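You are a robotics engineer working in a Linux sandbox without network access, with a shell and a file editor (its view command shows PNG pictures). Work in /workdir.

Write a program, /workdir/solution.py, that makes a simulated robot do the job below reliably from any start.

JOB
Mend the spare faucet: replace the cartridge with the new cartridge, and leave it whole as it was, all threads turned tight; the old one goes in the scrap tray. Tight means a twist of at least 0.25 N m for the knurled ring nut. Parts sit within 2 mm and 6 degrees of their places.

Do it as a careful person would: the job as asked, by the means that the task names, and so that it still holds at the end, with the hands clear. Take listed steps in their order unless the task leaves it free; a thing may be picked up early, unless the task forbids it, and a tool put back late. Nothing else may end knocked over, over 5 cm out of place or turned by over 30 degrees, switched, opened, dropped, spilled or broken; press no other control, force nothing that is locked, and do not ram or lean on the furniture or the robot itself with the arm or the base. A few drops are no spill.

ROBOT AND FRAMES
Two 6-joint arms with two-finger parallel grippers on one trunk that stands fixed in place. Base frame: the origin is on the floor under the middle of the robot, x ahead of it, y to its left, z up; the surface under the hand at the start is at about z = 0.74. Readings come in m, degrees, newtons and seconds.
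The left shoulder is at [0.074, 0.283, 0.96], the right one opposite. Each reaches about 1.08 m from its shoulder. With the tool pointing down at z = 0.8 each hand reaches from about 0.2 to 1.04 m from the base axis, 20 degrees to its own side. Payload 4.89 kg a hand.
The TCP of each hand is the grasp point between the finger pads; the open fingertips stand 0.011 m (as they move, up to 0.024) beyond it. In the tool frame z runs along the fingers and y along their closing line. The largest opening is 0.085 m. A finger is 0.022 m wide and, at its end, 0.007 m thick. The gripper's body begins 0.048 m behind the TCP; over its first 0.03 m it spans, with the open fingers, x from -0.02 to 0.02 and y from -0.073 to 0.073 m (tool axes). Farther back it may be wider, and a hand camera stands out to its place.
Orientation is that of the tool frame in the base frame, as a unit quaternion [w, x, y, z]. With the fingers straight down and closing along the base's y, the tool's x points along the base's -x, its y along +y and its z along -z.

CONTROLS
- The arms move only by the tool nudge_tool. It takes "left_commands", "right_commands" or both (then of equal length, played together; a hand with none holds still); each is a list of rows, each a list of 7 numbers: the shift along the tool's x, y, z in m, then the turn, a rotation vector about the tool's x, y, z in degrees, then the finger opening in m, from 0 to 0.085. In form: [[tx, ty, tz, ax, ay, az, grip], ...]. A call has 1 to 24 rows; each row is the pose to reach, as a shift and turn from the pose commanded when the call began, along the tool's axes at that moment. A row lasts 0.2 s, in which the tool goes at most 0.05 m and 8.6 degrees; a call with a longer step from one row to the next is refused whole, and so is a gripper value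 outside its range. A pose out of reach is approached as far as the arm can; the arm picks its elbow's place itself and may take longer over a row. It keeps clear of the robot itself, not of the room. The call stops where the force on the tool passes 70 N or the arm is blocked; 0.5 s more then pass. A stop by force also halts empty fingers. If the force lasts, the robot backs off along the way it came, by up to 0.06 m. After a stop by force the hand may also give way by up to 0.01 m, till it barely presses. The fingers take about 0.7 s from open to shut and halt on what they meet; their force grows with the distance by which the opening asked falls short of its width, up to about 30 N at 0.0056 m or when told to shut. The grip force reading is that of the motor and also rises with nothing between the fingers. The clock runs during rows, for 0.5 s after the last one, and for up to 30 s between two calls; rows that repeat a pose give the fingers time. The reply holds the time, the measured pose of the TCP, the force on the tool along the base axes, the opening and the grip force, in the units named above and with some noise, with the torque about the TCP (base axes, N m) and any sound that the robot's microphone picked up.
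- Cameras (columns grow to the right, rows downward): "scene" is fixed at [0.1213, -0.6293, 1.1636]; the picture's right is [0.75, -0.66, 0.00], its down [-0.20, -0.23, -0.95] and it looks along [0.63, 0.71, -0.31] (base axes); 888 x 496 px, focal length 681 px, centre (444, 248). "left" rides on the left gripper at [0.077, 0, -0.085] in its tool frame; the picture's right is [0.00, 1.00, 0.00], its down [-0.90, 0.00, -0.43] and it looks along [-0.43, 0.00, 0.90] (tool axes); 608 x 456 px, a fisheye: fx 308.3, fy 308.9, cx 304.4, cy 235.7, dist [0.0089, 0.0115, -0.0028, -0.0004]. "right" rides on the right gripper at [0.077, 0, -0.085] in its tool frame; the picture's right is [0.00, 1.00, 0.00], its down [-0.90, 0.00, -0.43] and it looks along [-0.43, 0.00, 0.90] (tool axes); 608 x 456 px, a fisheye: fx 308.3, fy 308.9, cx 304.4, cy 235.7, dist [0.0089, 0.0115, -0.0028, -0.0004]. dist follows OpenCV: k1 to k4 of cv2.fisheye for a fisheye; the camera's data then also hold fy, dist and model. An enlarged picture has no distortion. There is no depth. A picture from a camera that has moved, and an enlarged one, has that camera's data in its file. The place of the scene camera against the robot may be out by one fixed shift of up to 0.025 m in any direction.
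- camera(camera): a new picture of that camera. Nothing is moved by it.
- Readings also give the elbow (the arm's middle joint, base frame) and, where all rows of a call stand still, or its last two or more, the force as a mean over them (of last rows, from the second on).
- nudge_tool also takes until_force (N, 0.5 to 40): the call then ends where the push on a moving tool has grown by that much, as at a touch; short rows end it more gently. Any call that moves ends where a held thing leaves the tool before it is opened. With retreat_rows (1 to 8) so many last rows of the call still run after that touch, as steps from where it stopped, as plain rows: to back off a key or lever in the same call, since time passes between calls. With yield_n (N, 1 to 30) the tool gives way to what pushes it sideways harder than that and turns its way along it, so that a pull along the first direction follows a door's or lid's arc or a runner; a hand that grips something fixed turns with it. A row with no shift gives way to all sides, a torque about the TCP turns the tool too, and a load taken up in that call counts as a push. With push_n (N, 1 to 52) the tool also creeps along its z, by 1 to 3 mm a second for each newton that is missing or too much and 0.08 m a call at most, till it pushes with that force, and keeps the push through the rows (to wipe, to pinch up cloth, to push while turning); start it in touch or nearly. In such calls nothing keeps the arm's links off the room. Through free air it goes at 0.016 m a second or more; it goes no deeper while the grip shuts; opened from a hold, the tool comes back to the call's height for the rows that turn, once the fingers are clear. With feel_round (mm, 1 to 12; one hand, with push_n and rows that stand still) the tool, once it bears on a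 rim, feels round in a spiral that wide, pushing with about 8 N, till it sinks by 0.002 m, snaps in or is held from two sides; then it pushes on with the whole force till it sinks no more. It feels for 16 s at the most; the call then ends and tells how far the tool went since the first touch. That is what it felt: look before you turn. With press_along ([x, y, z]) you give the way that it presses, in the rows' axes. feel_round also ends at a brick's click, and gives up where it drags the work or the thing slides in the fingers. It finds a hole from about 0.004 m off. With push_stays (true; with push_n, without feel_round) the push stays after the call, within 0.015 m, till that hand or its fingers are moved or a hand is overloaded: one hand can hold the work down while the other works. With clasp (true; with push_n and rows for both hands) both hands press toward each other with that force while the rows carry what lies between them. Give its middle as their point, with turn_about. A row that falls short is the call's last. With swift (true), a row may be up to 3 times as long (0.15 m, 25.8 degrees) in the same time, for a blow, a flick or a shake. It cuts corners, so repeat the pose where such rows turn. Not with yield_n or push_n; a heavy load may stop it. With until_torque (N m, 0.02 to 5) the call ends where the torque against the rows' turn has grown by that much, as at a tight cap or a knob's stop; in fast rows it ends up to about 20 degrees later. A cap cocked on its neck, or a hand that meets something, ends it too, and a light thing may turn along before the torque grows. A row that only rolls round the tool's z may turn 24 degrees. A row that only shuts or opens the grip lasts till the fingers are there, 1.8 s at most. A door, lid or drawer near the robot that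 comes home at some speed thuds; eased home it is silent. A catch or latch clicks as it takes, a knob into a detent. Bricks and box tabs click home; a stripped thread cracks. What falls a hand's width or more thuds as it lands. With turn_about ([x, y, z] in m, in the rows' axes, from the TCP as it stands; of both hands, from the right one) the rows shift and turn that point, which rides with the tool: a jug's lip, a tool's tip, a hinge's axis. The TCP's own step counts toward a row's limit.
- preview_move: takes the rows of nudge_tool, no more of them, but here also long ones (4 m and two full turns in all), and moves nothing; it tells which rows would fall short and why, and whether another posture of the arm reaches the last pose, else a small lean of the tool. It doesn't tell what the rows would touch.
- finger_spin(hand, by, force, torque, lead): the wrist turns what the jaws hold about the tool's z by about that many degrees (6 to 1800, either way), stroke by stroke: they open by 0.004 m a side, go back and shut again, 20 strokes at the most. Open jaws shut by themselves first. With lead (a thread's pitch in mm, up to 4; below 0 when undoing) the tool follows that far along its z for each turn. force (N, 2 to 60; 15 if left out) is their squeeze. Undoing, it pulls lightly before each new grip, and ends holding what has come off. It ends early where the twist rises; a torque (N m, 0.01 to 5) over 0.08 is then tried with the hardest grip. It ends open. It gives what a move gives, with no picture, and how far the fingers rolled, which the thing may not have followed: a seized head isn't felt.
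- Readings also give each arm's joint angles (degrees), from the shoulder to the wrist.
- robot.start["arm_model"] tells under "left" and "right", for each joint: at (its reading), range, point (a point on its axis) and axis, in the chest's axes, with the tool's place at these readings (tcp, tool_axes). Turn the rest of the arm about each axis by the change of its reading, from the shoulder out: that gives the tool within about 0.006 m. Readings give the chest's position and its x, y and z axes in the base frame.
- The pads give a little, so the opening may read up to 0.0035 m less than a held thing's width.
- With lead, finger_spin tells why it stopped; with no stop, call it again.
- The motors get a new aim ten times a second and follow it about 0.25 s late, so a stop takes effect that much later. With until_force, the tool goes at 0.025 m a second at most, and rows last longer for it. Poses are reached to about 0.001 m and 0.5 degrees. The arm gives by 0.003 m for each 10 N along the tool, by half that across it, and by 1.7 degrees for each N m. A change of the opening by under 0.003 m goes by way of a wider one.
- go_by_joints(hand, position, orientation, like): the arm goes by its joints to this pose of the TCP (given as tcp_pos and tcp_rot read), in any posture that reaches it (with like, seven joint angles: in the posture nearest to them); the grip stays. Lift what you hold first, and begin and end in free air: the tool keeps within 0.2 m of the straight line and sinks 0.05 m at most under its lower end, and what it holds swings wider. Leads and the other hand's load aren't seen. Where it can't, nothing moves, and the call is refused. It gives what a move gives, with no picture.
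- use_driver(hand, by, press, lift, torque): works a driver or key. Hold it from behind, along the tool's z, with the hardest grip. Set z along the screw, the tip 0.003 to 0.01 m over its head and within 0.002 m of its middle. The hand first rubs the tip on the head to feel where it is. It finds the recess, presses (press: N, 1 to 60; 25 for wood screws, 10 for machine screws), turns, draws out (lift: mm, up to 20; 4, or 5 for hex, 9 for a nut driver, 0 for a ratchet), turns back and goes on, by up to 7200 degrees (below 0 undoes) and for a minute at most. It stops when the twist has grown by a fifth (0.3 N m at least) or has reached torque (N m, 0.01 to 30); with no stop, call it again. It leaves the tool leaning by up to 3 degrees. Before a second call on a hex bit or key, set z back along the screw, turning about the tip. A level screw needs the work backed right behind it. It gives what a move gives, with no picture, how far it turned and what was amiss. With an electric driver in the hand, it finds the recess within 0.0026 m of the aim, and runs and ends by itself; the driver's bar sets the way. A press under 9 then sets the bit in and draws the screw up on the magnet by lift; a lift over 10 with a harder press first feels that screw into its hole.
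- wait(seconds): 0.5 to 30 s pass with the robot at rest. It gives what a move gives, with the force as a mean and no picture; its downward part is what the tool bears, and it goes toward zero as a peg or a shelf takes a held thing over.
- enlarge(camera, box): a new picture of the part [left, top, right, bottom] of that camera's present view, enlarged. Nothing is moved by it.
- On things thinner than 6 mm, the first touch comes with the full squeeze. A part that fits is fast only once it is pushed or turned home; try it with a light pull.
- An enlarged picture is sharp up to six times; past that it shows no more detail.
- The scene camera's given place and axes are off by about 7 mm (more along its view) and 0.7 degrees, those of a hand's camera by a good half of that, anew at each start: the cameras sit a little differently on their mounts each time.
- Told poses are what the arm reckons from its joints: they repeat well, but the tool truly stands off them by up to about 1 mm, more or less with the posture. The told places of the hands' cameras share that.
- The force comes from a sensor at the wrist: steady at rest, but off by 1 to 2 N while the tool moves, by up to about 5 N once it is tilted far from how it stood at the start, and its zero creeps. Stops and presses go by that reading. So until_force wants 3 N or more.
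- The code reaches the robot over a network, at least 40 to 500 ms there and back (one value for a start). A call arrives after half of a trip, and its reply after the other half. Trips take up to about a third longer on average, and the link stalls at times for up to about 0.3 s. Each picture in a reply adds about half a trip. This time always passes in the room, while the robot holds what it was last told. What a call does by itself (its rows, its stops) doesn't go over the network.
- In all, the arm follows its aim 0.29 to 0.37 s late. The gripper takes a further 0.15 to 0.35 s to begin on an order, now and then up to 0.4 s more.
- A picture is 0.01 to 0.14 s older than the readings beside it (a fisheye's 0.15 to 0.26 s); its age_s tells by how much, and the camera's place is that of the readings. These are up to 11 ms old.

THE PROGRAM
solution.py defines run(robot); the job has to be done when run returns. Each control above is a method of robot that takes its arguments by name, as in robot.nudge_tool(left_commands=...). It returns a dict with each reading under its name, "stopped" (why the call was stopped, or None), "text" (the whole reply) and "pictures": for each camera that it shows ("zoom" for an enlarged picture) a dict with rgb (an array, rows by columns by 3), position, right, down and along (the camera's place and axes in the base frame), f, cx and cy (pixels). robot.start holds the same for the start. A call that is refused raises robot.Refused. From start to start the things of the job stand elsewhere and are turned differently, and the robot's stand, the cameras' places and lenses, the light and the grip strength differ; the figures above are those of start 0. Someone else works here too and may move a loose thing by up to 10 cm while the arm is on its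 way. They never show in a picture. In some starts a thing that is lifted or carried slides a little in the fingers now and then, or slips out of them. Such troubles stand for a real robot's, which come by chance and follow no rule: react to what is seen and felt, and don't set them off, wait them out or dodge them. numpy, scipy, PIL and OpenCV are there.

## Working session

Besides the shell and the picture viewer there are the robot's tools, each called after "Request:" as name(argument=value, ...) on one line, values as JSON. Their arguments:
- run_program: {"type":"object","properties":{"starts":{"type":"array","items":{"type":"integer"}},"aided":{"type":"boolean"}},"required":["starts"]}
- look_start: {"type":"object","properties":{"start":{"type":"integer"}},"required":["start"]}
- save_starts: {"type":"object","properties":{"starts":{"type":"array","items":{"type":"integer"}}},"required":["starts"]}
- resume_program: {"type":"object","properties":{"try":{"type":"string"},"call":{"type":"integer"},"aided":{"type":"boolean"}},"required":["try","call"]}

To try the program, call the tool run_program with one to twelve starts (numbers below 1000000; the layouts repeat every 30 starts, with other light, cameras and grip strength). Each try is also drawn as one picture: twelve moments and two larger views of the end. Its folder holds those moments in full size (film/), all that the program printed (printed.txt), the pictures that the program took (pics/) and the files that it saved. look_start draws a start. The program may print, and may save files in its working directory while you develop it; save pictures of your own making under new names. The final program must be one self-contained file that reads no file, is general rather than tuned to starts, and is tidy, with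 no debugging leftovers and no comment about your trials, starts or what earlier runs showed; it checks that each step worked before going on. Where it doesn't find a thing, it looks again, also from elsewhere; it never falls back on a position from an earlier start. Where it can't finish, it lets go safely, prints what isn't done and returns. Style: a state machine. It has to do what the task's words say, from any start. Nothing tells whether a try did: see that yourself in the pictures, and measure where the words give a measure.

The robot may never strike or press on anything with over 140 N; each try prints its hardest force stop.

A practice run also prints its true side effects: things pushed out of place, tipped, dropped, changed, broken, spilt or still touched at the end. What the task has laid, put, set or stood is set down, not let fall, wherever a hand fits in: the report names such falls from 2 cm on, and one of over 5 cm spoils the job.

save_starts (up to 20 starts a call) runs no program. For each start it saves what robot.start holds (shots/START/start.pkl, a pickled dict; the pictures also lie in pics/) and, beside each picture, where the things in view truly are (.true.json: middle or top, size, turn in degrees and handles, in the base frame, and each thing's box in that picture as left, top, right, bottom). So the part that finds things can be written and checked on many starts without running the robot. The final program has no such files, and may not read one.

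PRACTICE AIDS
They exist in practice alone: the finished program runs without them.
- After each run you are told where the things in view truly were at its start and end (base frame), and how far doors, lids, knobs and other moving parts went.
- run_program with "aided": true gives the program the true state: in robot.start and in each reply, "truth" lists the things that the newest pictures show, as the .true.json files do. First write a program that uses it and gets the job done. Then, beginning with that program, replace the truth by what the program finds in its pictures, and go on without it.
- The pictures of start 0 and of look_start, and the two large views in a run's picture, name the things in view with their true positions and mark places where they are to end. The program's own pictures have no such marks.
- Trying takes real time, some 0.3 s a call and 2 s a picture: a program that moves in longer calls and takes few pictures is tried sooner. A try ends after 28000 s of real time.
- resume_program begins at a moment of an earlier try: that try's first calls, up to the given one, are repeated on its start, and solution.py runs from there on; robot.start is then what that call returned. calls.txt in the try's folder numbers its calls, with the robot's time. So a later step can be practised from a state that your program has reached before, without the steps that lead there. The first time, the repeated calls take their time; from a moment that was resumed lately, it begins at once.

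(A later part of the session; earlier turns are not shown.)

```bash
cd /workdir; cat src/p5_hand.py
```

```text
# ---------------------------------------------------------------- the hands

DOWN = np.diag([-1.0, 1.0, -1.0])
TRAVEL = TABLE + 0.2
LOOKOUT = TABLE + 0.34
REACH = 0.888
WRIST = 162


class Setback(Exception):
    """A step didn't work and may be tried again."""


class Dropped(Setback):
    """The held part has left the fingers."""


def upright(position, yaw=0.0, pitch=0.0):
    """A tool pose with the fingers down; a positive pitch swings them away from the camera's side."""
    return Pose(position, about_z(yaw) @ turn([0, -pitch, 0]) @ DOWN)


def tool_yaw(pose):
    return wrap(bearing(pose.R[:, 1]) - 90)


def fingertips(width):
    """How far the fingertips stand beyond the TCP."""
    return (24 - 13 * (width / 0.085) ** 2.8) * MM


def finger_blocks(width):
    """Spans in mm of the fingers and the palm in the tool frame."""
    half, tip = width / MM / 2, fingertips(width) / MM
    blocks = [((-21, 21), (-73, 73), (-90, -46))]
    for side in (-1, 1):
        for x, inner, outer, end in ((11.5, half - 0.5, half + 8, tip), (14, half + 6, half + 20, tip - 20),
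                                     (20, half + 4, min(73, half + 38), tip - 42)):
            blocks.append(((-x, x), sorted((side * inner, side * outer)), (-60, end)))
    return blocks


def clearance(tool, width, points):
    """The gap between points and the hand as it comes along its z to that pose."""
    wrist_and_camera = [((-42, 42), (-45, 45), (-90, -76)), ((40, 105), (-25, 25), (-90, -58))]
    spans = np.array(finger_blocks(width) + wrist_and_camera) * MM
    local = tool.local(points)[:, None]
    gaps = np.maximum(np.maximum(spans[:, :2, 0] - local[..., :2], local[..., :2] - spans[:, :2, 1]), 0)
    return np.linalg.norm(gaps, axis=-1)[local[..., 2] < spans[:, 2, 1]].min(initial=1.0)


class Hand:
    """One arm with its gripper and camera."""

    def __init__(self, robot, side, readings):
        self.robot, self.side, self.readings = robot, side, readings
        self.sign = 1 if side == 'left' else -1
        self.base = np.add(robot.start['chest position'], robot.start['arm_model'][side]['point'][0])[:2]
        self.lens = View(robot.start['pictures'][side])
        self.bracket = self.pose.inverse() * self.lens.told
        self.mount = None
        self.opening = 0.085
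        self.load = self.grasp = None
        self.snapped = False

    def read(self, name):
        return np.array(self.readings[f'{self.side}_{name}'], float)

    @property
    def pose(self):
        w, x, y, z = self.read('tcp_rot')
        return Pose(self.read('tcp_pos'), Rotation.from_quat([x, y, z, w]).as_matrix())

    @property
    def width(self):
        return float(self.read('width'))

    @property
    def push(self):
        return float(self.read('contact_force')[2])

    @property
    def twist(self):
        return float(self.read('ft_torque')[2])

    def heading(self, point):
        """The tool's yaw at that point with the wrist in the middle of its range."""
        line = point[:2] - self.base
        return bearing(line) + self.sign * math.degrees(math.asin(0.133 / max(length(line), 0.2)))

    def wrist(self, pose):
        return wrap(tool_yaw(pose) - self.heading(pose.p))

    def reaches(self, point):
        return 0.25 < length(point[:2] - self.base) < REACH

    def toward(self, point):
        """The place within reach that is nearest to the point."""
        line = np.append(point[:2] - self.base, 0)
        return point - line * max(0, 1 - (REACH - 0.002) / length(line))

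    def note(self, reply):
        self.readings.update(reply)
        self.snapped |= any('heard' in line and 'snap' in line for line in reply['text'].splitlines())
        if self.load and self.width < self.grasp_width / 2:
            raise Dropped(f'the {self.load.name} slipped out of the fingers')
        return reply

    def play(self, rows, **options):
        """Plays rows of (shift, turn); tells whether a touch or a twist ended them."""
        commands = [[*map(float, shift), *map(float, spin), float(self.opening)] for shift, spin in rows]
        reply = self.note(self.robot.nudge_tool(**{f'{self.side}_commands': commands}, **options))
        if reply['stopped'] and not options:
            raise Setback(f"the {self.side} arm was stopped: {reply['stopped']}")
        return bool(reply['stopped'])

    def wait(self):
        self.note(self.robot.wait(seconds=0.5))

    def go(self, *goals, step=0.035, touch=None):
        """Moves through the goals, the way round that the wrist can turn; tells whether it touched."""
        start = here = self.pose
        path = []
        for goal in goals:
            swing = self.heading(goal.p) + self.wrist(goal) - self.heading(here.p) - self.wrist(here)
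            lean = turn_vector(about_z(-swing) @ goal.R @ here.R.T)
            count = math.ceil(max(length(goal.p - here.p) / step, (abs(swing) + length(lean)) / 8, 0.5))
            path += [Pose(here.p + t * (goal.p - here.p), about_z(t * swing) @ turn(t * lean) @ here.R)
                     for t in np.arange(1, count + 1) / count]
            here = goal
        while path:
            steps = [start.inverse() * pose for pose in path[:24]]
            rows = list(itertools.takewhile(lambda row: length(row[1]) < 165, ((s.p, turn_vector(s.R)) for s in steps)))
            if self.play(rows, **({'until_force': touch} if touch else {})):
                return True
            start, path = path[len(rows) - 1], path[len(rows):]
        if length(self.pose.p - here.p) > 0.012:
            raise Setback(f'the {self.side} arm fell short of its goal')
        return False

    def travel(self, goal):
        """Moves to the goal by way of the height at which nothing is in the way."""
        here = self.pose
        if length(here.p[:2] - goal.p[:2]) < 0.01 and here.p[2] > TRAVEL - 0.01:
            return self.go(goal)
        ends = [pose.shifted(UP * (TRAVEL - pose.p[2])) for pose in (here, goal)]
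        low = [pose.p[2] < TRAVEL - 0.006 for pose in (here, goal)]
        return self.go(*itertools.compress(ends, low), goal, step=0.03 if self.load else 0.04)

    def sink(self, depth, step=2.5 * MM):
        """Lowers the commanded pose (raises it if below zero), also against a contact, and lets the force settle."""
        count = math.ceil(abs(depth) / step)
        shift = -depth * self.pose.R[2]
        self.play([(shift * min(1, k / count), (0, 0, 0)) for k in range(1, count + 3)])

    def roll(self, angle, advance=0.0, rate=24, **options):
        """Rolls about the tool's z, clockwise from above, and goes along it."""
        count = max(1, math.ceil(abs(angle) / rate))
        return self.play([((0, 0, advance * k / count), (0, 0, angle * k / count)) for k in range(1, count + 1)],
                         **options)

    def fingers(self, opening):
        self.opening = opening
        self.play([((0, 0, 0), (0, 0, 0))])

    def take(self, part, place):
        self.load, self.grasp, self.grasp_width = part, self.pose.inverse() * place, self.width

    def release(self, opening):
        self.load = self.grasp = None
        self.fingers(opening)

    def rest(self):
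        self.travel(upright([0.5, 0.44 * self.sign, LOOKOUT]))

    def look(self, points=None):
        """The camera's whole view, or an enlarged one of those points."""
        self.wait()
        if points is None:
            picture = self.note(self.robot.camera(camera=self.side))['pictures'][self.side]
        else:
            uv = self.lens.project(points, self.pose * self.bracket * (self.mount or Pose()))
            middle, half = (uv.min(0) + uv.max(0)) / 2, np.clip(np.ptp(uv, axis=0).max() / 2 + 10, 55, 228)
            corner = np.clip(middle - half, 0, self.lens.size - 2 * half)
            box = [int(value) for value in (*corner, *(corner + 2 * half))]
            picture = self.note(self.robot.enlarge(camera=self.side, box=box))['pictures']['zoom']
        fingers = Shape(*[Block(*spans, 'none') for spans in finger_blocks(self.width)])
        return View(picture, self.mount, [(fingers, self.pose)])
```

```bash
cd /workdir; cat src/p6_job.py
```

```text
# ---------------------------------------------------------------- the job

WORK_AREA = ((0.24, 1.02), (-0.66, 0.66))
LOOKOUTS = [(0.66, 0.06), (0.66, 0.3), (0.68, -0.28), (0.45, 0.18), (0.45, -0.18), (0.8, 0.18), (0.8, -0.16),
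            (0.55, 0.5), (0.55, -0.52), (0.34, 0.0)]
SURE = 0.62
TIGHT = 0.45


class Unfinished(Exception):
    """The job cannot be carried on."""


class Job:
    """A state machine: each state is a method that returns the next one."""

    def __init__(self, robot):
        readings = dict(robot.start)
        self.hands = [Hand(robot, side, readings) for side in ('left', 'right')]
        self.hand = self.hands[1]
        self.faucet = self.tray = self.part = None
        self.fitted = [OLD, NUT, DOME, LEVER]
        self.places = {}
        self.hints = {}
        self.scrapped = False
        self.setbacks = collections.Counter()

    def run(self):
        state = self.choose
        while state:
            try:
                state = state()
            except (Setback, self.hand.robot.Refused) as trouble:
                print(f'{state.__name__}: {trouble}')
                state = self.recover(trouble)
            except Unfinished as trouble:
                print(f'Stopping: {trouble}.')
                state = self.finish

    # ------------------------------------------------------------ states

    def recover(self, trouble):
        """Books a setback and picks the state that follows it."""
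        self.setbacks[self.part] += 1
        if isinstance(trouble, Dropped):
            self.hints[self.part] = self.hand.pose.p
            self.hand.load = None
        if self.setbacks[self.part] > 12:
            return self.finish
        return self.park if self.hand.load else self.withdraw

    def withdraw(self):
        """Opens the empty fingers and backs them out."""
        hand = self.hand
        if hand.width < 0.06:
            hand.release(min(0.085, hand.width + 0.02))
        if hand.pose.p[2] < TRAVEL:
            back = hand.pose * Pose(-UP * 0.03)
            hand.go(back, back.shifted(UP * max(0, TRAVEL - back.p[2])), step=0.01)
        return self.choose

    def choose(self):
        """Picks the part that is next to be moved."""
        if self.faucet is None:
            self.search_faucet()
        if OLD in self.fitted:
            self.part = self.fitted[-1]
        elif not self.scrapped and self.setbacks[OLD] < 6:
            self.part = OLD
        elif self.fitted != ASSEMBLY:
            self.part = ASSEMBLY[len(self.fitted)]
        else:
            return self.inspect
        if self.setbacks[self.part] > 8:
            raise Unfinished(f'too many setbacks with the {self.part.name}')
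        return self.grasp if self.part in self.fitted or self.part in self.places else self.search

    def search(self):
        """Looks for the part: on the faucet if it was lost there, then all over the table."""
        part = self.part
        hint = self.hints.get(part, np.array([0.66, 0.3, TABLE]))
        if length(hint[:2] - self.faucet.p[:2]) < 0.05:
            place = self.seen_on_faucet(part)
            if place:
                self.places[part] = place
                return self.grasp
        for view in self.lookouts(hint):
            place = self.spot_part(view, part)
            if place:
                self.places[part] = place
                return self.grasp
        self.setbacks[part] += 4
        raise Setback(f'the {part.name} is nowhere to be seen')

    def grasp(self):
        """Takes hold of the part, looking at it from above and again between the open fingers."""
        part = self.part
        place = self.faucet * part.seat if part in self.fitted else self.places[part]
        hand = self.employ(place.p, prefer='right' if part is OLD else 'left')
        hand.opening = part.opening
        goal = self.plan_grasp(place)
        for _ in range(4):
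            above = goal.shifted(UP * max(TRAVEL - goal.p[2], 0.035))
            hand.travel(above)
            place = self.locate(part, place)
            goal = self.plan_grasp(place)
            if length(goal.p[:2] - above.p[:2]) < 0.01 and abs(wrap(tool_yaw(goal) - tool_yaw(above))) < 15:
                break
        else:
            raise Setback(f'the {part.name} does not keep its place')
        if part is OLD and part not in self.fitted and self.in_tray(place):
            self.scrapped = True
            return self.choose
        if place.tilt > 40:
            return self.turn_up
        self.close_on(part, place, goal)
        return self.unscrew if part is NUT and self.on_faucet(place) else self.lift

    def turn_up(self):
        raise Unfinished('the part is not upright')

    def unscrew(self):
        """Turns the nut off in long strokes, till a light pull finds it free."""
        hand, grasp = self.hand, self.hand.grasp
        undone = 0 if NUT in self.fitted else 720
        hand.load = None
        for press in (4 * MM, 7 * MM, 10 * MM):
            hand.sink(press)
            hand.roll(-12, rate=2)
            hand.roll(-6, rate=6)
            loose = abs(hand.twist) < 0.2
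            hand.sink(-press)
            if loose:
                break
        for _ in range(8):
            stroke = WRIST - hand.wrist(hand.pose)
            hand.roll(-stroke, -PITCH * stroke / 360)
            undone += stroke
            if abs(hand.width - NUT.width) > 3 * MM:
                raise Setback('the fingers have lost the nut')
            if undone > 900:
                before = hand.push
                hand.sink(-3 * MM)
                if hand.push - before > -2.5:
                    hand.take(NUT, hand.pose * grasp)
                    return self.lift
                hand.sink(3 * MM)
            hand.fingers(0.058)
            hand.roll(hand.wrist(hand.pose) + WRIST)
            hand.fingers(0.0)
        raise Setback('the nut does not come free')

    def lift(self):
        """Draws the part off gently, making sure that nothing else comes with it."""
        hand, part = self.hand, self.part
        start, before = hand.pose, hand.push
        fitted = part in self.fitted
        if fitted:
            self.fitted.remove(part)
        self.places.pop(part, None)
        hand.sink(-14 * MM)
        if hand.push - before < -6:
            hand.go(start, step=2 * MM, touch=8)
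            hand.release(part.opening)
            if fitted:
                self.fitted.append(part)
            raise Setback(f'the {part.name} does not come away')
        hand.go(hand.pose.shifted(UP * max(TRAVEL - hand.pose.p[2], 0.015)), step=0.02)
        if part is OLD:
            return self.scrap
        return self.park if OLD in self.fitted or not hand.reaches(self.faucet.p) else self.fit

    def park(self):
        """Stands the held part on a free spot of the table."""
        hand, part = self.hand, self.part
        wish = np.array([max(0.43, self.faucet.p[0] - 0.21), 0.5 * self.faucet.p[1], TABLE])
        flipped = part is LEVER and hand.grasp.R[0, 0] > 0
        hand.travel(upright([wish[0] + 0.03, wish[1], TRAVEL], 90 * flipped))
        view = hand.look()
        self.see_load(hand.look(self.load_points()))
        held = hand.pose * hand.grasp
        standing = Pose([0, 0, TABLE], aligning(held.R[:, 2], UP) @ held.R)
        self.set_down(self.free_spot(view, standing, wish))
        return self.withdraw

    def scrap(self):
        """Sets the old cartridge down in the scrap tray."""
        hand = self.hand
        if self.tray is None:
            self.search_tray()
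        for _ in range(3):
            spot = hand.toward(self.tray.p)
            if length(spot - self.tray.p) > 0.025:
                return self.park
            hand.travel(upright([spot[0], spot[1], TRAVEL]))
            tray = fit_tray(hand.look())
            if tray and length(tray.p - self.tray.p) < 0.01:
                self.see_load(hand.look(self.load_points()))
                held = hand.pose * hand.grasp
                self.tray = tray
                self.set_down(Pose(hand.toward(tray.p), aligning(held.R[:, 2], UP) @ held.R))
                return self.withdraw
            if tray:
                self.tray = tray
            else:
                self.search_tray()
        raise Setback('the scrap tray does not keep its place')

    def fit(self):
        """Lowers the held part onto the faucet, feeling round if it catches on a rim, and presses it home."""
        hand, part = self.hand, self.part
        if part is LEVER and hand.grasp.R[0, 0] > 0:
            return self.park
        self.see_load(self.over_faucet())
        held = hand.pose * hand.grasp
        twist = wrap(held.yaw - self.faucet.yaw, part.period) if part.period else 0.0
        orientation = about_z(-twist) @ aligning(held.R[:, 2], UP) @ held.R
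        seat = Pose((self.faucet * part.seat).p + UP * THREAD * (part is NUT), orientation)
        goal = seat * hand.grasp.inverse()
        hand.snapped = False
        hand.go(goal.shifted(UP * (part.entry + 7 * MM)), step=0.008)
        for offset in ((0, 0), (1, 0), (-1, 0), (0, 1), (0, -1), (2, 0), (-2, 0), (0, 2), (0, -2)):
            if self.slide_in(goal.shifted(self.faucet.R[:, :2] @ offset * MM)):
                break
        else:
            raise Setback(f'the {part.name} does not go on')
        before, depth = hand.push, 0.0
        while depth == 0 or part.snaps and not hand.snapped and depth < 12 * MM:
            hand.sink(5 * MM)
            depth += 5 * MM
        if hand.push - before < 3:
            raise Setback(f'there is nothing under the {part.name}')
        hand.sink(MM - depth)
        hand.release(part.opening)
        self.hints[part] = self.faucet.p
        return self.tighten if part is NUT else self.check

    def tighten(self):
        """Runs the nut down with a light grip, then turns it tight in small steps."""
        hand = self.hand
        for _ in range(3):
            for _ in range(7):
                hand.roll(hand.wrist(hand.pose) - WRIST)
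                hand.fingers(NUT.width - 3 * MM)
                hand.sink(1.5 * MM)
                snug = hand.roll(2 * WRIST, PITCH * WRIST / 180, rate=15, until_torque=0.15)
                hand.fingers(0.06)
                if snug:
                    break
                hand.sink(-1.5 * MM)
            else:
                break
            hand.roll(wrap(tool_yaw(hand.pose) - hand.heading(hand.pose.p))
                      - wrap(self.faucet.yaw - hand.heading(hand.pose.p)))
            if self.turn_tight():
                return self.check
        self.places[NUT] = self.faucet * NUT.seat
        raise Setback('the nut does not turn tight')

    def check(self):
        """Makes sure that the part sits where it belongs."""
        part, snapped = self.part, self.hand.snapped
        self.hand.go(self.hand.pose.shifted(UP * max(0, TRAVEL - self.hand.pose.p[2])), step=0.02)
        place = self.seen_on_faucet(part)
        if place is None:
            raise Setback(f'the {part.name} is not on the faucet')
        off = (self.faucet * part.seat).inverse() * place
        askew = part.period and abs(wrap(off.yaw, part.period)) > 5
        silent = part.snaps and not snapped and self.setbacks[part] < 2
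        if length(off.p) > 2.6 * MM or off.tilt > 4 or askew or silent:
            self.places[part] = place
            raise Setback(f'the {part.name} is not home')
        self.fitted.append(part)
        return self.choose

    def inspect(self):
        """Makes sure that the old cartridge still lies in the tray."""
        self.part = OLD
        if self.scrapped:
            hand = self.employ(self.places[OLD].p, prefer='right')
            hand.travel(upright(hand.toward(np.append(self.places[OLD].p[:2], TRAVEL))))
            self.scrapped = False
            self.scrapped = self.in_tray(self.locate(OLD, self.places[OLD]))
            if not self.scrapped:
                raise Setback('the old cartridge is not in the tray')
        return self.finish

    def finish(self):
        """Lets go of everything, takes the hands away and tells what is left undone."""
        for step in (self.park, self.withdraw, self.hand.rest) if self.hand.load else (self.withdraw, self.hand.rest):
            try:
                step()
            except (Setback, self.hand.robot.Refused) as trouble:
                print(f'While leaving: {trouble}')
        undone = [f'the {part.name} is not fitted anew' for part in ASSEMBLY
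                  if OLD in self.fitted or part not in self.fitted]
        undone += ['the old cartridge is not in the scrap tray'] * (not self.scrapped)
        print('Not done: ' + '; '.join(undone) + '.' if undone else 'The faucet is mended.')
        return None

    # ------------------------------------------------------------ looking

    def use(self, hand):
        if hand is not self.hand:
            self.hand.rest()
            self.hand = hand
        return hand

    def employ(self, point, prefer):
        """Brings in a hand that reaches the point, with its camera set true."""
        hands = [hand for hand in self.hands if hand.reaches(point)]
        if not hands:
            raise Setback('neither hand reaches that far')
        hand = self.use(max(hands, key=lambda hand: hand.side == prefer))
        if hand.mount is None:
            self.calibrate()
        return hand

    def lookouts(self, hint):
        """Views of the table from one place after another, those near the hint first."""
        for x, y in sorted(LOOKOUTS, key=lambda post: length(np.subtract(post, hint[:2]))):
            post = upright([x, y, LOOKOUT])
            if not self.hand.load:
                self.use(self.hands[y < 0]).opening = 0.085
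            if self.hand.reaches(post.p):
                self.hand.travel(post)
                yield self.hand.look()

    def search_faucet(self):
        shape = faucet_shape(self.fitted)
        for view in self.lookouts(self.faucet.p if self.faucet else LOOKOUTS[0]):
            rests = turned(Pose(UP * TABLE), range(0, 360, 10))
            for guess in scan(view, shape, rests, ((0.4, 0.98), (-0.35, 0.42)), 0.008, 6):
                score, pose = seek(view, shape, turned(guess, (-5, 0, 5)), 0.012, [6, 6, 6, 0, 0, 4], 1)
                if score > 0.5:
                    score, pose = fit_faucet(self.hand.look(pose.carry(shape.hull)), shape, pose, 0.01, doubt=6)
                    if score > 0.55:
                        self.faucet = Pose([pose.p[0], pose.p[1], TABLE], pose.R)
                        return
        raise Unfinished('the faucet is nowhere to be seen')

    def search_tray(self):
        for view in self.lookouts(self.tray.p if self.tray else (0.7, -0.3)):
            tray = fit_tray(view)
            if tray:
                self.tray = tray
                return
        raise Unfinished('the scrap tray is nowhere to be seen')

    def calibrate(self):
        """Finds how the camera truly sits on the hand, from three views round the faucet."""
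        hand, shape = self.hand, faucet_shape(self.fitted)
        above = hand.toward(self.faucet.p + UP * (TRAVEL + 0.015 - TABLE))
        hand.travel(upright(above, hand.heading(above)))
        views, seen = [], []
        for angle in (0, 85, -170):
            hand.roll(angle)
            views.append(hand.look(self.faucet.carry(shape.hull)))
            score, pose = fit_faucet(views[-1], shape, self.faucet, 0.025, doubt=8)
            if score < 0.5:
                self.search_faucet()
                raise Setback('the faucet is not where it was')
            seen.append(pose)
        slopes = np.vstack([np.c_[-view.told.R, np.eye(3)[:, :2]] for view in views])
        *shift, x, y = np.linalg.lstsq(slopes, np.concatenate([pose.p - UP * TABLE for pose in seen]), rcond=None)[0]

        def mount(change):
            return Pose(shift + change[:3], turn(change[3:6]))

        def faucet(change):
            return Pose([x + change[6], y + change[7], TABLE], about_z(change[8]) @ seen[0].R)

        change = adjust(lambda c: [(view, view.told * mount(c), shape, faucet(c)) for view in views],
                        [3 * MM] * 3 + [0.4] * 3 + [3 * MM, 3 * MM, 1], np.array([3, 2.5, 2, 1.5, 1, 0.7, 0.6]) * MM)
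        if min(match(view, shape, faucet(change)) for view in views) < SURE:
            raise Setback('the views of the faucet do not agree')
        hand.mount, self.faucet = mount(change), faucet(change)
        hand.roll(hand.wrist(hand.pose) - wrap(self.faucet.yaw - hand.heading(above)))

    def load_points(self):
        hand = self.hand
        hull = hand.grasp.carry(hand.load.shape.hull)
        return hand.pose.carry(np.vstack([hull[np.abs(hull[:, 0]) < 0.045] + [dx, 0, 0] for dx in (-0.008, 0.008)]))

    def see_faucet(self, cover=None):
        """Measures the faucet's place anew; gives the picture, or None if the faucet has gone from there."""
        hand, shape = self.hand, faucet_shape(self.fitted)
        points = self.faucet.carry(shape.hull[shape.hull[:, 0] > -0.086])
        if cover:
            points = np.vstack([points, (self.faucet * cover.seat).carry(cover.shape.hull[::3] * [0.3, 1, 1.5])])
        view = hand.look(np.vstack([points, self.load_points()]) if hand.load else points)
        if hand.load or cover:
            view.screens.append((hand.load.shape, hand.pose * hand.grasp) if hand.load
                                else (cover.shape, self.faucet * cover.seat))
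        score, pose = fit_faucet(view, shape, self.faucet, 0.02)
        del view.screens[1:]
        if score < SURE:
            return None
        self.faucet = Pose([pose.p[0], pose.p[1], TABLE], pose.R)
        return view

    def over_faucet(self, cover=None):
        """Brings the hand over the faucet, wherever that is now, and gives the picture from there."""
        for _ in range(4):
            hand = self.hand
            above = upright(hand.toward(np.append(self.faucet.p[:2], TRAVEL)), self.faucet.yaw)
            hand.travel(above)
            view = self.see_faucet(cover)
            if view is None:
                self.search_faucet()
                self.use(hand)
            elif length(self.faucet.p[:2] - above.p[:2]) < 0.006:
                return view
        raise Setback('the hand does not get over the faucet')

    def seen_on_faucet(self, part):
        """The pose of a part that sits, or lies loose, on top of those that are fitted."""
        self.employ(self.faucet.p, prefer=self.hand.side).opening = part.opening
        view = self.over_faucet(cover=part)
        view.screens.append((faucet_shape(self.fitted), self.faucet))
        seat = self.faucet * part.seat
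        spread = [0.3, 0.3, 2, 1, 1, 2]
        found = seek(view, part.shape, [seat.shifted(UP * rise * MM) for rise in (0, 2, 4, 6)], 0, spread, 3)
        if part.period:
            found = polish(view, part.shape, found, spread, lambda pose: turned(pose, (-2.5, 2.5)))
        if found[0] < 0.75:
            guesses = [seat.shifted(UP * rise, lean) * Pose(R=about_z(yaw))
                       for rise in np.linspace(5 * MM, part.entry + 3 * MM, 4) for yaw in part.yaws(30)
                       for lean in ((0, 0, 0), (12, 0, 0), (-12, 0, 0), (0, 12, 0), (0, -12, 0))]
            found = max(found, fit_part(view, part, guesses, 0.008, tilt=6, tries=6), key=lambda pair: pair[0])
        return found[1] if found[0] > SURE and right_colour(view, part, found[1]) else None

    def see_load(self, view):
        """Measures how the part sits in the fingers, as it may have slid."""
        hand, part = self.hand, self.hand.load
        tool, spread = hand.pose, [2, 2, 0.7, 1, 2, 3]
        axes = tool.R[:, [0, 2, 1]] * [1, 1, -1]
        pad = Pose(UP * 0.012)
        known = tool * hand.grasp
        kept = settle(view, part.shape, known, spread, axes=axes)
        kept = match(view, part.shape, kept), kept
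        guesses = [tool * pad * Pose(R=turn([0, lean, 0])) * pad.inverse() * hand.grasp for lean in range(-24, 25, 6)]
        found = polish(view, part.shape, seek(view, part.shape, guesses, 0.012, spread, 4, axes), spread,
                       restarts(view, part, tool.R[:, 1]), axes)
        score, pose = found if found[0] > kept[0] + 0.03 else kept
        slid = known.inverse() * pose
        if score > 0.55 and (length(slid.p) > 2.5 * MM or length(turn_vector(slid.R)) > 3):
            hand.grasp = tool.inverse() * pose

    def locate(self, part, place):
        """Measures anew a part that is thought to be at that place."""
        if part in self.fitted:
            if self.see_faucet() is None:
                self.withdraw()
                self.search_faucet()
                raise Setback('the faucet is not where it was')
            return self.faucet * part.seat
        view = self.hand.look(place.carry(part.shape.hull) + self.margins(len(part.shape.hull)))
        if self.on_faucet(place):
            view.screens.append((faucet_shape(self.fitted), self.faucet))
        score, pose = fit_part(view, part, [place], 0.02, tilt=2 * (place.tilt > 3))
        if score < SURE or not right_colour(view, part, pose):
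            self.hints[part] = self.places.pop(part).p
            raise Setback(f'the {part.name} is not where it was')
        self.places[part] = pose
        return pose

    @staticmethod
    def margins(count):
        return np.resize(np.array([[1, 1, 0], [-1, 1, 0], [1, -1, 0], [-1, -1, 0], [0, 0, 0]]) * 0.018, (count, 3))

    def spot_part(self, view, part):
        """The part's pose if it is in this view of the table; each likely place is enlarged to be sure."""
        rests = [part.resting(about_z(yaw)) for yaw in (part.yaws(15) if part is LEVER else [0])]
        likely = [seek(view, part.shape, [guess], 0.008, [4, 4, 2, 0, 0, 6], 1)
                  for guess in scan(view, part.shape, rests, WORK_AREA, 0.005, 10)]
        for score, guess in distinct(likely, 0.03, 4):
            if score > 0.4:
                zoom = self.hand.look(guess.carry(part.shape.hull) + self.margins(len(part.shape.hull)))
                score, pose = fit_part(zoom, part, turned(guess, (-5, 0, 5)), 0.01)
                if score > SURE + 0.05 and right_colour(zoom, part, pose):
                    return pose
        return None

    def on_faucet(self, place):
        return place.p[2] > TABLE + 0.075

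    def in_tray(self, place):
        tray = fit_tray(self.hand.look())
        if tray is None:
            return False
        self.tray = tray
        return bool((np.abs(tray.local(place.carry(OLD.middle))[:2]) < [0.055, 0.045]).all())

    # ------------------------------------------------------------ handling

    def obstacles(self):
        """Points on the faucet and on the parts that stand about, but for the part in hand."""
        clouds = [self.faucet.carry(faucet_shape([part for part in self.fitted if part is not self.part]).hull)]
        return np.vstack(clouds + [place.carry(part.shape.hull) for part, place in self.places.items()
                                   if part is not self.part])

    def plan_grasp(self, place):
        """The tool's pose on the part: clear of other things, and turned as little as may be."""
        hand, part = self.hand, self.part
        if part in self.fitted:
            return place * Pose(UP * part.hold, DOWN)
        wanted = self.faucet.yaw if self.on_faucet(place) else 0.0
        spins = np.arange(0, 360, 180) if part.period else np.arange(0, 360, 15) + wanted - place.yaw
        obstacles = self.obstacles()

        def cost(option):
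            spin, tool = option
            crowding = 0 if self.on_faucet(place) else max(0, 0.015 - clearance(tool, part.opening, obstacles))
            return (abs(wrap(tool_yaw(tool) - wanted)) + 4e4 * crowding + 400 * abs(tool.R[2, 1])
                    + 2000 * (abs(hand.wrist(tool)) > WRIST + 6) + 200 * (part is LEVER and spin != 0))

        return min(((spin, place * Pose(UP * part.hold, about_z(spin) @ DOWN)) for spin in spins), key=cost)[1]

    def close_on(self, part, place, goal):
        """Comes down round the part, looks once more and shuts the fingers."""
        hand = self.hand
        grasp = goal.inverse() * place
        near = goal * Pose(-UP * 0.035)
        if hand.go(near, step=0.03, touch=6) or hand.go(goal, step=3.5 * MM, touch=5):
            if length(hand.pose.p - goal.p) > 4 * MM:
                raise Setback(f'the fingers met something on the way to the {part.name}')
            hand.sink(-MM)
        seen = self.locate(part, place)
        miss = (seen.p - place.p + goal.p - hand.pose.p) * [1, 1, 0]
        if length(miss) > 6 * MM or part.period and abs(wrap(seen.yaw - place.yaw, part.period)) > 10:
            raise Setback(f'the {part.name} is not between the fingers')
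        if length(miss) > 1.2 * MM:
            hand.go(hand.pose.shifted(miss))
        hand.fingers(0.0)
        if abs(hand.width - part.width) > 3 * MM:
            raise Setback(f'the fingers did not shut on the {part.name}')
        hand.take(part, Pose(place.p * UP + (hand.pose * grasp).p * [1, 1, 0], (hand.pose * grasp).R))

    def free_spot(self, view, orientation, wish):
        """A pose for the held part on bare table near the wished place, with room for the hand."""
        hand, part = self.hand, self.hand.load
        view.field()
        view.screens.append((part.shape, hand.pose * hand.grasp))
        patch = flat_grid(*[np.arange(-0.15, 0.15, 0.004)] * 2)
        outline = orientation.carry(part.shape.hull)[::3, :2]
        patch = patch[np.linalg.norm(patch[:, None, :2] - outline, axis=-1).min(1) < 0.035] + UP * TABLE
        relief, obstacles = cv2.dilate(view.relief, np.ones((3, 3))), self.obstacles()
        options = []
        for spot in flat_grid(np.arange(0.36, 0.66, 0.02), np.arange(-0.28, 0.29, 0.02)):
            uv = view.project(patch + spot)
            if view.shows(uv).all() and all(other.reaches(spot) for other in self.hands):
                busy = np.percentile(sample(relief, uv), 98)
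                options.append((max(busy, 0.05) * 3 + length(spot[:2] - wish[:2]), spot))
        for _, spot in sorted(options, key=lambda option: option[0]):
            place = orientation.shifted(spot)
            if (clearance(place * hand.grasp.inverse(), part.opening, obstacles) > 0.02
                    and np.linalg.norm(obstacles[::4, None, :2] - outline[::4] - spot[:2], axis=-1).min() > 0.04
                    and view.screened(patch[::6] + spot).mean() < 0.1):
                return place
        raise Setback('there is no free spot on the table')

    def set_down(self, place):
        """Lowers the held part till the surface at that place bears it, and lets go."""
        hand, part = self.hand, self.hand.load
        goal = place * hand.grasp.inverse()
        hand.travel(goal.shifted(UP * 0.11))
        hand.go(goal.shifted(UP * 0.04), step=0.014)
        touched = (hand.go(goal.shifted(UP * 0.012), step=0.005, touch=5)
                   or hand.go(goal.shifted(-UP * 0.012), step=1.5 * MM, touch=4))
        if not touched or hand.pose.p[2] > goal.p[2] + 0.009:
            raise Setback(f'the {part.name} did not come to stand')
        self.places[part] = hand.pose * hand.grasp
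        self.places[part] = Pose([*self.places[part].p[:2], place.p[2]], place.R)
        hand.release(part.opening)

    def slide_in(self, goal):
        """Lowers the held part toward its seat; backs off a little and tells so if it stays on a rim."""
        hand = self.hand
        hand.go(Pose([goal.p[0], goal.p[1], hand.pose.p[2]], goal.R))
        for _ in range(5):
            hand.go(Pose([*hand.pose.p[:2], goal.p[2] - 3 * MM], goal.R), step=1.5 * MM, touch=4)
            height = hand.pose.p[2]
            if height < goal.p[2] + 3 * MM:
                return True
            hand.sink(4 * MM)
            if hand.pose.p[2] > height - 1.5 * MM:
                break
        hand.sink(-7 * MM)
        return False

    def turn_tight(self):
        """Grips the snug nut hard and turns it by small steps till the twist is well over the least asked."""
        hand = self.hand
        if self.see_faucet(cover=NUT) is None:
            raise Setback('the faucet is not where it was')
        hand.go(Pose((self.faucet * NUT.seat).p + UP * NUT.hold, hand.pose.R))
        idle = hand.twist
        hand.fingers(0.0)
        hand.sink(5 * MM)
        best = 0.0
        for _ in range(10):
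            hand.roll(3)
            twists = [hand.twist]
            for _ in range(2):
                hand.wait()
                twists.append(hand.twist)
            best = max(best, np.median(twists) - idle)
            if best > TIGHT:
                break
        hand.fingers(0.06)
        hand.sink(-5 * MM)
        return best > 0.33


def run(robot):
    Job(robot).run()
```

```bash
cd /workdir; cat dev.py; echo ------; cat dv.py; echo ------; cat x_drop.py; echo ------; cat u6.py; echo -----; cat u5.py; echo ----; cat u3.py
```

```text
# ======== DEV ONLY
import time as _t, traceback as _tb
_LOG = open('dev.txt', 'w'); _S = dict(n=0, job=None, truth={}, views=[])
np.set_printoptions(precision=4, suppress=True, linewidth=200)
def _l(*a):
    j = _S['job']; print('%6.1f' % (j.hand.readings['time_s'] if j else 0), *a, file=_LOG, flush=True)
def _ps(p): return '(%.1f %.1f %.1f y%.1f t%.1f)' % (*(p.p * 1000), p.yaw, p.tilt) if isinstance(p, Pose) else str(p)
_TN = {'old cartridge': 'cartridge', 'new cartridge': 'new cartridge', 'ring nut': 'knurled ring nut', 'dome': 'faucet dome', 'lever': 'faucet lever'}
def _tr(part):
    t = _S['truth'].get(_TN[part.name] if part else 'spare faucet')
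    return '' if not t else 'T[%s y%s t%s z%s]' % (t['centre'], t['yaw'] + 90, t['tilt'], t['foot_top_z'][0])
def _ov(view, shape, pose, tag):
    im = view.rgb.copy(); P, _ = view.edges(shape, pose, 1.5 * MM)
    for u in view.project(pose.carry(P)): cv2.circle(im, tuple(int(c) for c in np.round(u * 16)), 10, (0, 255, 0), -1, cv2.LINE_AA, 4)
    _S['views'].append((getattr(view, 'no', -1), tag, cv2.imencode('.jpg', im)[1]))
def _wrap(owner, name, after):
    f = getattr(owner, name) if owner else globals()[name]
    def g(*a, **k):
        t = _t.process_time(); r = f(*a, **k); after(r, _t.process_time() - t, *a, **k); return r
    g.__name__ = name
    setattr(owner, name, g) if owner else globals().__setitem__(name, g)
_note = Hand.note
def _n(self, reply):
    for t in reply.get('truth', []):
        if 'centre' in t: _S['truth'][t['name']] = t
    h = [l for l in reply['text'].splitlines() if 'heard' in l]
    if h: _l('   ', h)
    return _note(self, reply)
Hand.note = _n
def _hs(h): return '%s p%s yaw %.1f w %.1f F%s Tz %.2f' % (h.side[0], (h.pose.p * 1000).round(1), tool_yaw(h.pose), h.width * 1000, h.read('contact_force'), h.twist)
_wrap(Hand, 'play', lambda r, dt, h, rows, **o: _l('    play', len(rows), o or '', 'STOP' if r else '', _hs(h)))
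_PICS = []
def _lk(v, dt, h, pts=None):
    v.no = len(_PICS); pic = dict(v.data); pic['rgb'] = cv2.imencode('.png', pic['rgb'])[1]; j = _S['job']
    _PICS.append(dict(tag=_S.get('state'), side=h.side, pose=(h.pose.p, h.pose.R), width=h.width, truth=dict(_S['truth']), pic=pic, mount=h.mount and (h.mount.p, h.mount.R),
                      part=j.part and j.part.name, held=h.load and (h.grasp.p, h.grasp.R), fitted=[p.name for p in j.fitted], faucet=j.faucet and (j.faucet.p, j.faucet.R)))
    _l('  look', v.no, h.side, 'wide' if pts is None else 'zoom')
_wrap(Hand, 'look', _lk)
_wrap(None, 'fit_faucet', lambda r, dt, v, sh, *a, **k: (_l('  faucet %.2f' % r[0], _ps(r[1]), _tr(None), '%.1fs' % dt), _ov(v, sh, r[1], 'faucet %.2f' % r[0])))
_wrap(None, 'fit_part', lambda r, dt, v, p, *a, **k: (_l('  part', p.name, '%.2f' % r[0], _ps(r[1]), _tr(p), '%.1fs' % dt), _ov(v, p.shape, r[1], p.name + ' %.2f' % r[0])))
_wrap(None, 'fit_tray', lambda r, dt, v: _l('  tray', _ps(r), _S['truth'].get('scrap tray', {}).get('centre')))
_wrap(None, 'warmth', lambda r, dt, *a: _l('  warmth %.2f' % r))
_wrap(Job, 'see_load', lambda r, dt, j, v: (_l('  load', _ps(j.hand.grasp), 'world', _ps(j.hand.pose * j.hand.grasp), 'match %.2f' % match(v, j.part.shape, j.hand.pose * j.hand.grasp), _tr(j.part), '%.1fs' % dt), _ov(v, j.part.shape, j.hand.pose * j.hand.grasp, 'load')))
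_wrap(Job, 'seen_on_faucet', lambda r, dt, j, p: _l('  on faucet', p.name, r and _ps((j.faucet * p.seat).inverse() * r), _tr(p)))
_wrap(Job, 'calibrate', lambda r, dt, j: _l('  mount', (j.hand.mount.p * 1000).round(1), turn_vector(j.hand.mount.R).round(2), _ps(j.faucet)))
_wrap(Job, 'free_spot', lambda r, dt, *a: _l('  spot', _ps(r), '%.1fs' % dt))
_wrap(Job, 'recover', lambda r, dt, j, tr: _l('TROUBLE', repr(tr), _tr(j.part)))
def _state(name):
    f = getattr(Job, name)
    def g(self):
        _S['state'] = name; _l('STATE', name, self.part and self.part.name); return f(self)
    g.__name__ = name; setattr(Job, name, g)
for _x in 'withdraw choose search grasp turn_up hand_over unscrew lift park scrap fit tighten check inspect finish'.split():
    if hasattr(Job, _x): _state(_x)
def run(robot):
    import pickle
    job = _S['job'] = Job(robot)
    try:
        if 'prepare' in globals(): prepare(job, robot)
        job.run()
    except Exception:
        _l(_tb.format_exc()); print(_tb.format_exc()[-900:])
    finally:
        print('t', job.hand.readings['time_s'], 'cpu %.0f' % _t.process_time())
        pickle.dump(_PICS, open('log.pkl', 'wb')); pickle.dump(_S['views'], open('ov.pkl', 'wb'))
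------
import glob,sys,pickle,time
for f in sorted(glob.glob('/workdir/src/p[1-5]_*.py')): exec(compile(open(f).read(),f,'exec'))
import lg
np.set_printoptions(precision=4, suppress=True, linewidth=200)
TN = {'old cartridge': 'cartridge', 'new cartridge': 'new cartridge', 'ring nut': 'knurled ring nut', 'dome': 'faucet dome', 'lever': 'faucet lever'}
PARTS={p.name:p for p in (OLD,NEW,NUT,DOME,LEVER)}
def mkview(e,mount=None):
    if mount is None and e['mount']: mount=Pose(*e['mount'])
    return View(e['pic'],mount,[(Shape(*[Block(*s,'none') for s in finger_blocks(e['width'])]),Pose(*e['pose']))])
def overlay(v,items,sp=1.0*MM,img=None):
    im=(v.rgb.copy() if img is None else img)
    for sh,po in items:
        P,_=v.edges(sh,po,sp)
        for u in v.project(po.carry(P)):
            cv2.circle(im,tuple(np.round(u*16).astype(int)),12,(0,255,0),-1,cv2.LINE_AA,4)
    return im
def tfaucet(T):
    t=T['spare faucet']; y=t['yaw']+90
    return Pose([*(np.array(t['centre'][:2])+0.0425*about_z(y)[:2,0]),TABLE],about_z(y))
def cases(runs):
    """(run, part, truth, wide views, close views)"""
    for run in runs:
        L=lg.load(run)
        for name in TN:
            w=[e for e in L if e['part']==name and e['tag']=='drop']; c=[e for e in L if e['part']==name and e['tag']=='close']
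            if len(c)==3: yield run,PARTS[name],c[-1]['truth'][TN[name]],w,c
R23=['023_start%d'%i for i in range(60,72)]
------


def prepare(job, robot):
    import types
    seed = int(abs(robot.start['left_tcp_pos'][0] * 1e4 + robot.start['pictures']['scene']['rgb'][::50, ::50].sum()))
    rng = np.random.default_rng(seed)
    forced = seed % 3 != 0
    print('forced', forced)

    def drop(self):
        hand, part = self.hand, self.part
        _S['state'] = 'drop'
        if forced:
            y = {LEVER: 0.12, DOME: -0.1, NUT: 0.25, OLD: -0.2, NEW: 0.3}[part]
            pitch = rng.choice([85, 85, 125, 135]) if part in (LEVER, DOME, NUT) else 70
            side = 90 * hand.sign
            if part is LEVER and pitch == 85:
                hand.travel(upright([0.46, y, 1.0], 0))
                hand.go(Pose([0.46, y, 0.95], turn([-72 * hand.sign, 0, 0]) @ DOWN))
                hand.go(hand.pose.shifted(-UP * 0.11), touch=6, step=0.005)
            elif pitch <= 85:
                hand.travel(upright([0.46, y, 1.0], side))
                hand.go(upright([0.46, y, 0.95], side, -72))
                hand.go(hand.pose.shifted(-UP * 0.165), touch=6, step=0.005)
            else:
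                hand.travel(upright([0.5, y, 1.0], 0))
                hand.go(upright([0.55, y, 1.02], 0, 40))
                hand.go(upright([0.55, y, 1.02], 0, 112))
        else:
            goal = np.array([max(0.43, self.faucet.p[0] - 0.21), 0.5 * self.faucet.p[1] + rng.uniform(-0.1, 0.1), TRAVEL])
            if part in (OLD, NEW):
                goal = np.append(self.faucet.p[:2] + [0, -0.2 if part is OLD else 0.03], TRAVEL)
            hand.travel(upright(hand.pose.p + (goal - hand.pose.p) * rng.uniform(0.1, 0.8), tool_yaw(hand.pose)))
        at = hand.pose.p
        hand.release(0.085)
        hand.go(hand.pose.shifted(UP * max(0, 1.02 - hand.pose.p[2])))
        hand.go(upright(hand.pose.p, tool_yaw(hand.pose)))
        _S['truth'].pop(_TN[part.name], None)
        for view in self.lookouts(at):
            if _TN[part.name] in _S['truth']:
                break
        t = _S['truth'].get(_TN[part.name])
        print(part.name, forced and pitch, 'from', at.round(2), t and (t['centre'], t['tilt']), t and (self.faucet.local(t['centre']) * 1000).round())
        if t and t['centre'][2] > 0.7:
            c = np.array(t['centre'])
            try:
                hand = self.employ(c, prefer=self.hand.side)
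                box = c + np.array(list(itertools.product((-1, 1), (-1, 1), (-0.3, 0.3)))) * (0.07 if part is LEVER else 0.048)
                _S['state'] = 'close'
                for dy in (-0.05, 0.05, 0):
                    hand.travel(upright(hand.toward(np.array([c[0], c[1] + dy, TRAVEL]))))
                    hand.look(box)
            except Setback as e:
                print(e)
        if part is OLD:
            self.scrapped = True
        return self.finish if part is NEW else self.choose
    job.park = job.scrap = job.fit = types.MethodType(drop, job)
------
exec(open('/workdir/dv.py').read())
def fixture(v,shape,rests,shifts,step):
    G=scan(v,shape,rests,shifts,step,4)
    return best([(0,None)]+[seek([v],shape,turned(g,(-2,0,2)),.02,[6,6,2,0,0,3],1) for g in G])
def blobs(view,area,count,sig=11):
    step=0.001; xs,ys=(np.arange(lo,hi,step) for lo,hi in area)
    uv=view.project(grid(xs,ys,[TABLE+0.018])).reshape(len(xs),len(ys),2)
    top=np.log(sample(view.rgb,uv).astype(np.float32)+16); seen=view.shows(uv,6)
    top=cv2.GaussianBlur(top,(0,0),1.2)
    gx,gy=(cv2.Sobel(top,-1,*o,scale=1/8) for o in ((1,0),(0,1)))
    xx,yy,xy=(gx*gx).sum(2),(gy*gy).sum(2),(gx*gy).sum(2)
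    norm=seen/(np.sqrt(xx+yy)+0.06)/ (np.sqrt(xx+yy)+0.06)
    a,b,c=(cv2.GaussianBlur((t*norm).astype(np.float32),(0,0),sig) for t in (xx+yy,xx-yy,2*xy))
    M=a-np.hypot(b,c)
    pk=np.argwhere((M==cv2.dilate(M,np.ones((35,35))))&(M>0.02))
    P=np.c_[xs[pk[:,0]],ys[pk[:,1]],np.full(len(pk),TABLE+.018)]; S=M[pk[:,0],pk[:,1]]
    k=~view.screened(P); P,S=P[k],S[k]; o=np.argsort(-S)[:count]
    return S[o],P[o],M
AREA=((0.24, 1.02), (-0.66, 0.66)); ims=[]
for run in R23:
    L=lg.load(run); v=mkview(L[0]); sl,LF=fixture(v,LEAFLET,turned(Pose(UP*TABLE),range(-15,16,3)),grid(np.arange(.7,1.02,.008),np.arange(-.25,.25,.008)),.008)
    W=[e for e in L if e['tag']=='drop' and e['pic'].get('model')=='fisheye']
    out=[]
    for e in W[::1]:
        v=mkview(e); F=Pose(*e['faucet']); v.screens+=[(faucet_shape([PARTS[n] for n in e['fitted']]),F),(Shape((Block((-10,340),(-230,230),(-30,12)),Pose(R=turn([0,-54,0])))),LF)]
        t=e['truth'].get(TN[e['part']])
        if not t or t['centre'][2]<.7: continue
        c=np.array([t['centre']]); uv=v.project(c)
        if not v.shows(uv,25)[0] or v.screened(c)[0]: continue
        S,P,M=blobs(v,AREA,25); d=np.linalg.norm((P-c)[:,:2],axis=1); lim=.045 if e['part']=='lever' else .025
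        r=np.flatnonzero(d<lim)
        out.append('%s/%d:%s'%(e['part'][:3],t['tilt'],'#%d %.2f d%d'%(r[0],S[r[0]],d[r[0]]*1000) if len(r) else 'MISS'))
        if not len(r) or r[0]>7:
            im=v.rgb.copy()
            for k,u in enumerate(v.project(P[:12])): cv2.putText(im,str(k),tuple(u.astype(int)),0,.5,(0,255,0),1)
            cv2.circle(im,tuple(uv[0].astype(int)),22,(255,0,255),1); ims.append((run[-2:],im))
    print(run[-2:],' | '.join(out))
if ims: lg.sheet(ims[:9],3,608)
-----
exec(open('/workdir/dv.py').read())
def fixture(v,shape,rests,shifts,step):
    G=scan(v,shape,rests,shifts,step,4)
    return best([(0,None)]+[seek([v],shape,turned(g,(-2,0,2)),.02,[6,6,2,0,0,3],1) for g in G])
ims=[]
for run in R23+['022_start%d'%i for i in (42,43,44,45)]:
    e=lg.load(run)[0]; v=mkview(e)
    sl,L=fixture(v,LEAFLET,turned(Pose(UP*TABLE),range(-15,16,3)),grid(np.arange(.7,1.02,.008),np.arange(-.25,.25,.008)),.008)
    st,T=fixture(v,PARTS_TRAY,turned(Pose(UP*TABLE),range(-24,25,3)),grid(np.arange(.5,.95,.008),np.arange(.15,.6,.008)),.008)
    print(run,'%.2f %.2f'%(sl,st),L.p,round(L.yaw))
    ims.append((run,overlay(v,[(LEAFLET,L),(PARTS_TRAY,T)],3*MM)))
lg.sheet(ims,4,480)
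----
exec(open('/workdir/dv.py').read())
sel=sys.argv[1].split(','); ims=[]
for run,p,t,w,c in cases(R23):
    if not any(s in p.name for s in sel): continue
    V=[mkview(e) for e in c[:2]]; F=Pose(*c[0]['faucet'])
    for v in V: v.screens.append((faucet_shape([PARTS[n] for n in c[0]['fitted']]),F))
    hull=p.shape.hull; mid=(hull.max(0)+hull.min(0))/2
    near=np.array(t['centre'])+[.004,-.003,0]
    if p is LEVER:
        near=min((np.array(t['centre'])+0.032*about_z(t['yaw']+s)[:,0] for s in (90,-90)),key=lambda m:-seek(V[:1],p.shape,[r.shifted(m*[1,1,0]) for r in p.rests[::1]],.01,[5,5,4,3,3,5],2)[0])
    t0=time.process_time(); s,f=identify(V,p,near,.015,True); dt=time.process_time()-t0
    err=(f.carry(mid)-t['centre'])*1000
    bad=length(err)>4 or abs(f.tilt-t['tilt'])>4
    print(run[-2:],p.name[:8],'%.2f'%s,'tilt %.0f/%d'%(f.tilt,t['tilt']),err.round(1),right_colour(V[0],p,f),'%.1fs'%dt,'BAD' if bad else '',flush=True)
    if bad or s<.65: ims+=[(run[-2:],overlay(v,[(p.shape,f)])) for v in V]
if ims: lg.sheet(ims,4,480,'/workdir/pics/m_%s.png'%sel[0])
```

```bash
cd /workdir; cat lg.py; ls runs | tail -20; cat u7.py
```

```text
import pickle, cv2, numpy as np, glob
from PIL import Image, ImageDraw
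def load(run):
    L = pickle.load(open(f'/workdir/runs/{run}/log.pkl','rb'))
    for e in L:
        e['pic']['rgb'] = cv2.imdecode(e['pic']['rgb'], 1); e['run'] = run
    return L
def sheet(items, cols, w, out='/workdir/pics/m.png'):
    ims=[]
    for lab, a in items:
        i=Image.fromarray(a); i=i.resize((w,int(i.height*w/i.width)),Image.LANCZOS); ImageDraw.Draw(i).text((3,3),str(lab),fill=(255,255,0)); ims.append(i)
    rows=[ims[i:i+cols] for i in range(0,len(ims),cols)]
    M=Image.new('RGB',(cols*w,sum(max(i.height for i in r) for r in rows))); y=0
    for r in rows:
        for k,i in enumerate(r): M.paste(i,(k*w,y))
        y+=max(i.height for i in r)
    M.save(out)
022_start36
022_start37
022_start39
022_start40
022_start42
022_start43
022_start44
022_start45
023_start60
023_start61
023_start62
023_start63
023_start64
023_start65
023_start66
023_start67
023_start68
023_start69
023_start70
023_start71
exec(open('/workdir/dv.py').read())
ims=[]
for n in (2,3,5,10,12,16):
    s=pickle.load(open(f'shots/{n}/start.pkl','rb')); v=View(s['pictures']['scene'])
    for side in ('left','right'):
        w,x,y,z=s[side+'_tcp_rot']; P=Pose(s[side+'_tcp_pos'],Rotation.from_quat([x,y,z,w]).as_matrix())
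        c=v.project(P.carry([[0.03,0,-0.07]]))[0]
        if v.shows(c,20) and c[1]>50:
            k=5; r=int(0.13*v.scale(P.p)); im=cv2.copyMakeBorder(v.rgb,r,r,r,r,0)[int(c[1]):int(c[1])+2*r,int(c[0]):int(c[0])+2*r]
            im=cv2.resize(im,None,fx=k,fy=k,interpolation=cv2.INTER_CUBIC)
            f=lambda p:tuple(((v.project(P.carry([np.array(p)*MM]))[0]-c.astype(int)+r+.5)*k).astype(int))
            for a,b in [((40,0,-90),(105,0,-90)),((105,0,-90),(105,0,-58)),((105,0,-58),(40,0,-58)),((0,0,0),(0,0,-150)),((-42,0,-76),(42,0,-76))]: cv2.line(im,f(a),f(b),(0,255,0),1)
            cv2.circle(im,f((77,0,-85)),4,(255,0,0),-1)
            ims.append((f'{n}{side}',im))
lg.sheet(ims[:3],3,600)
```

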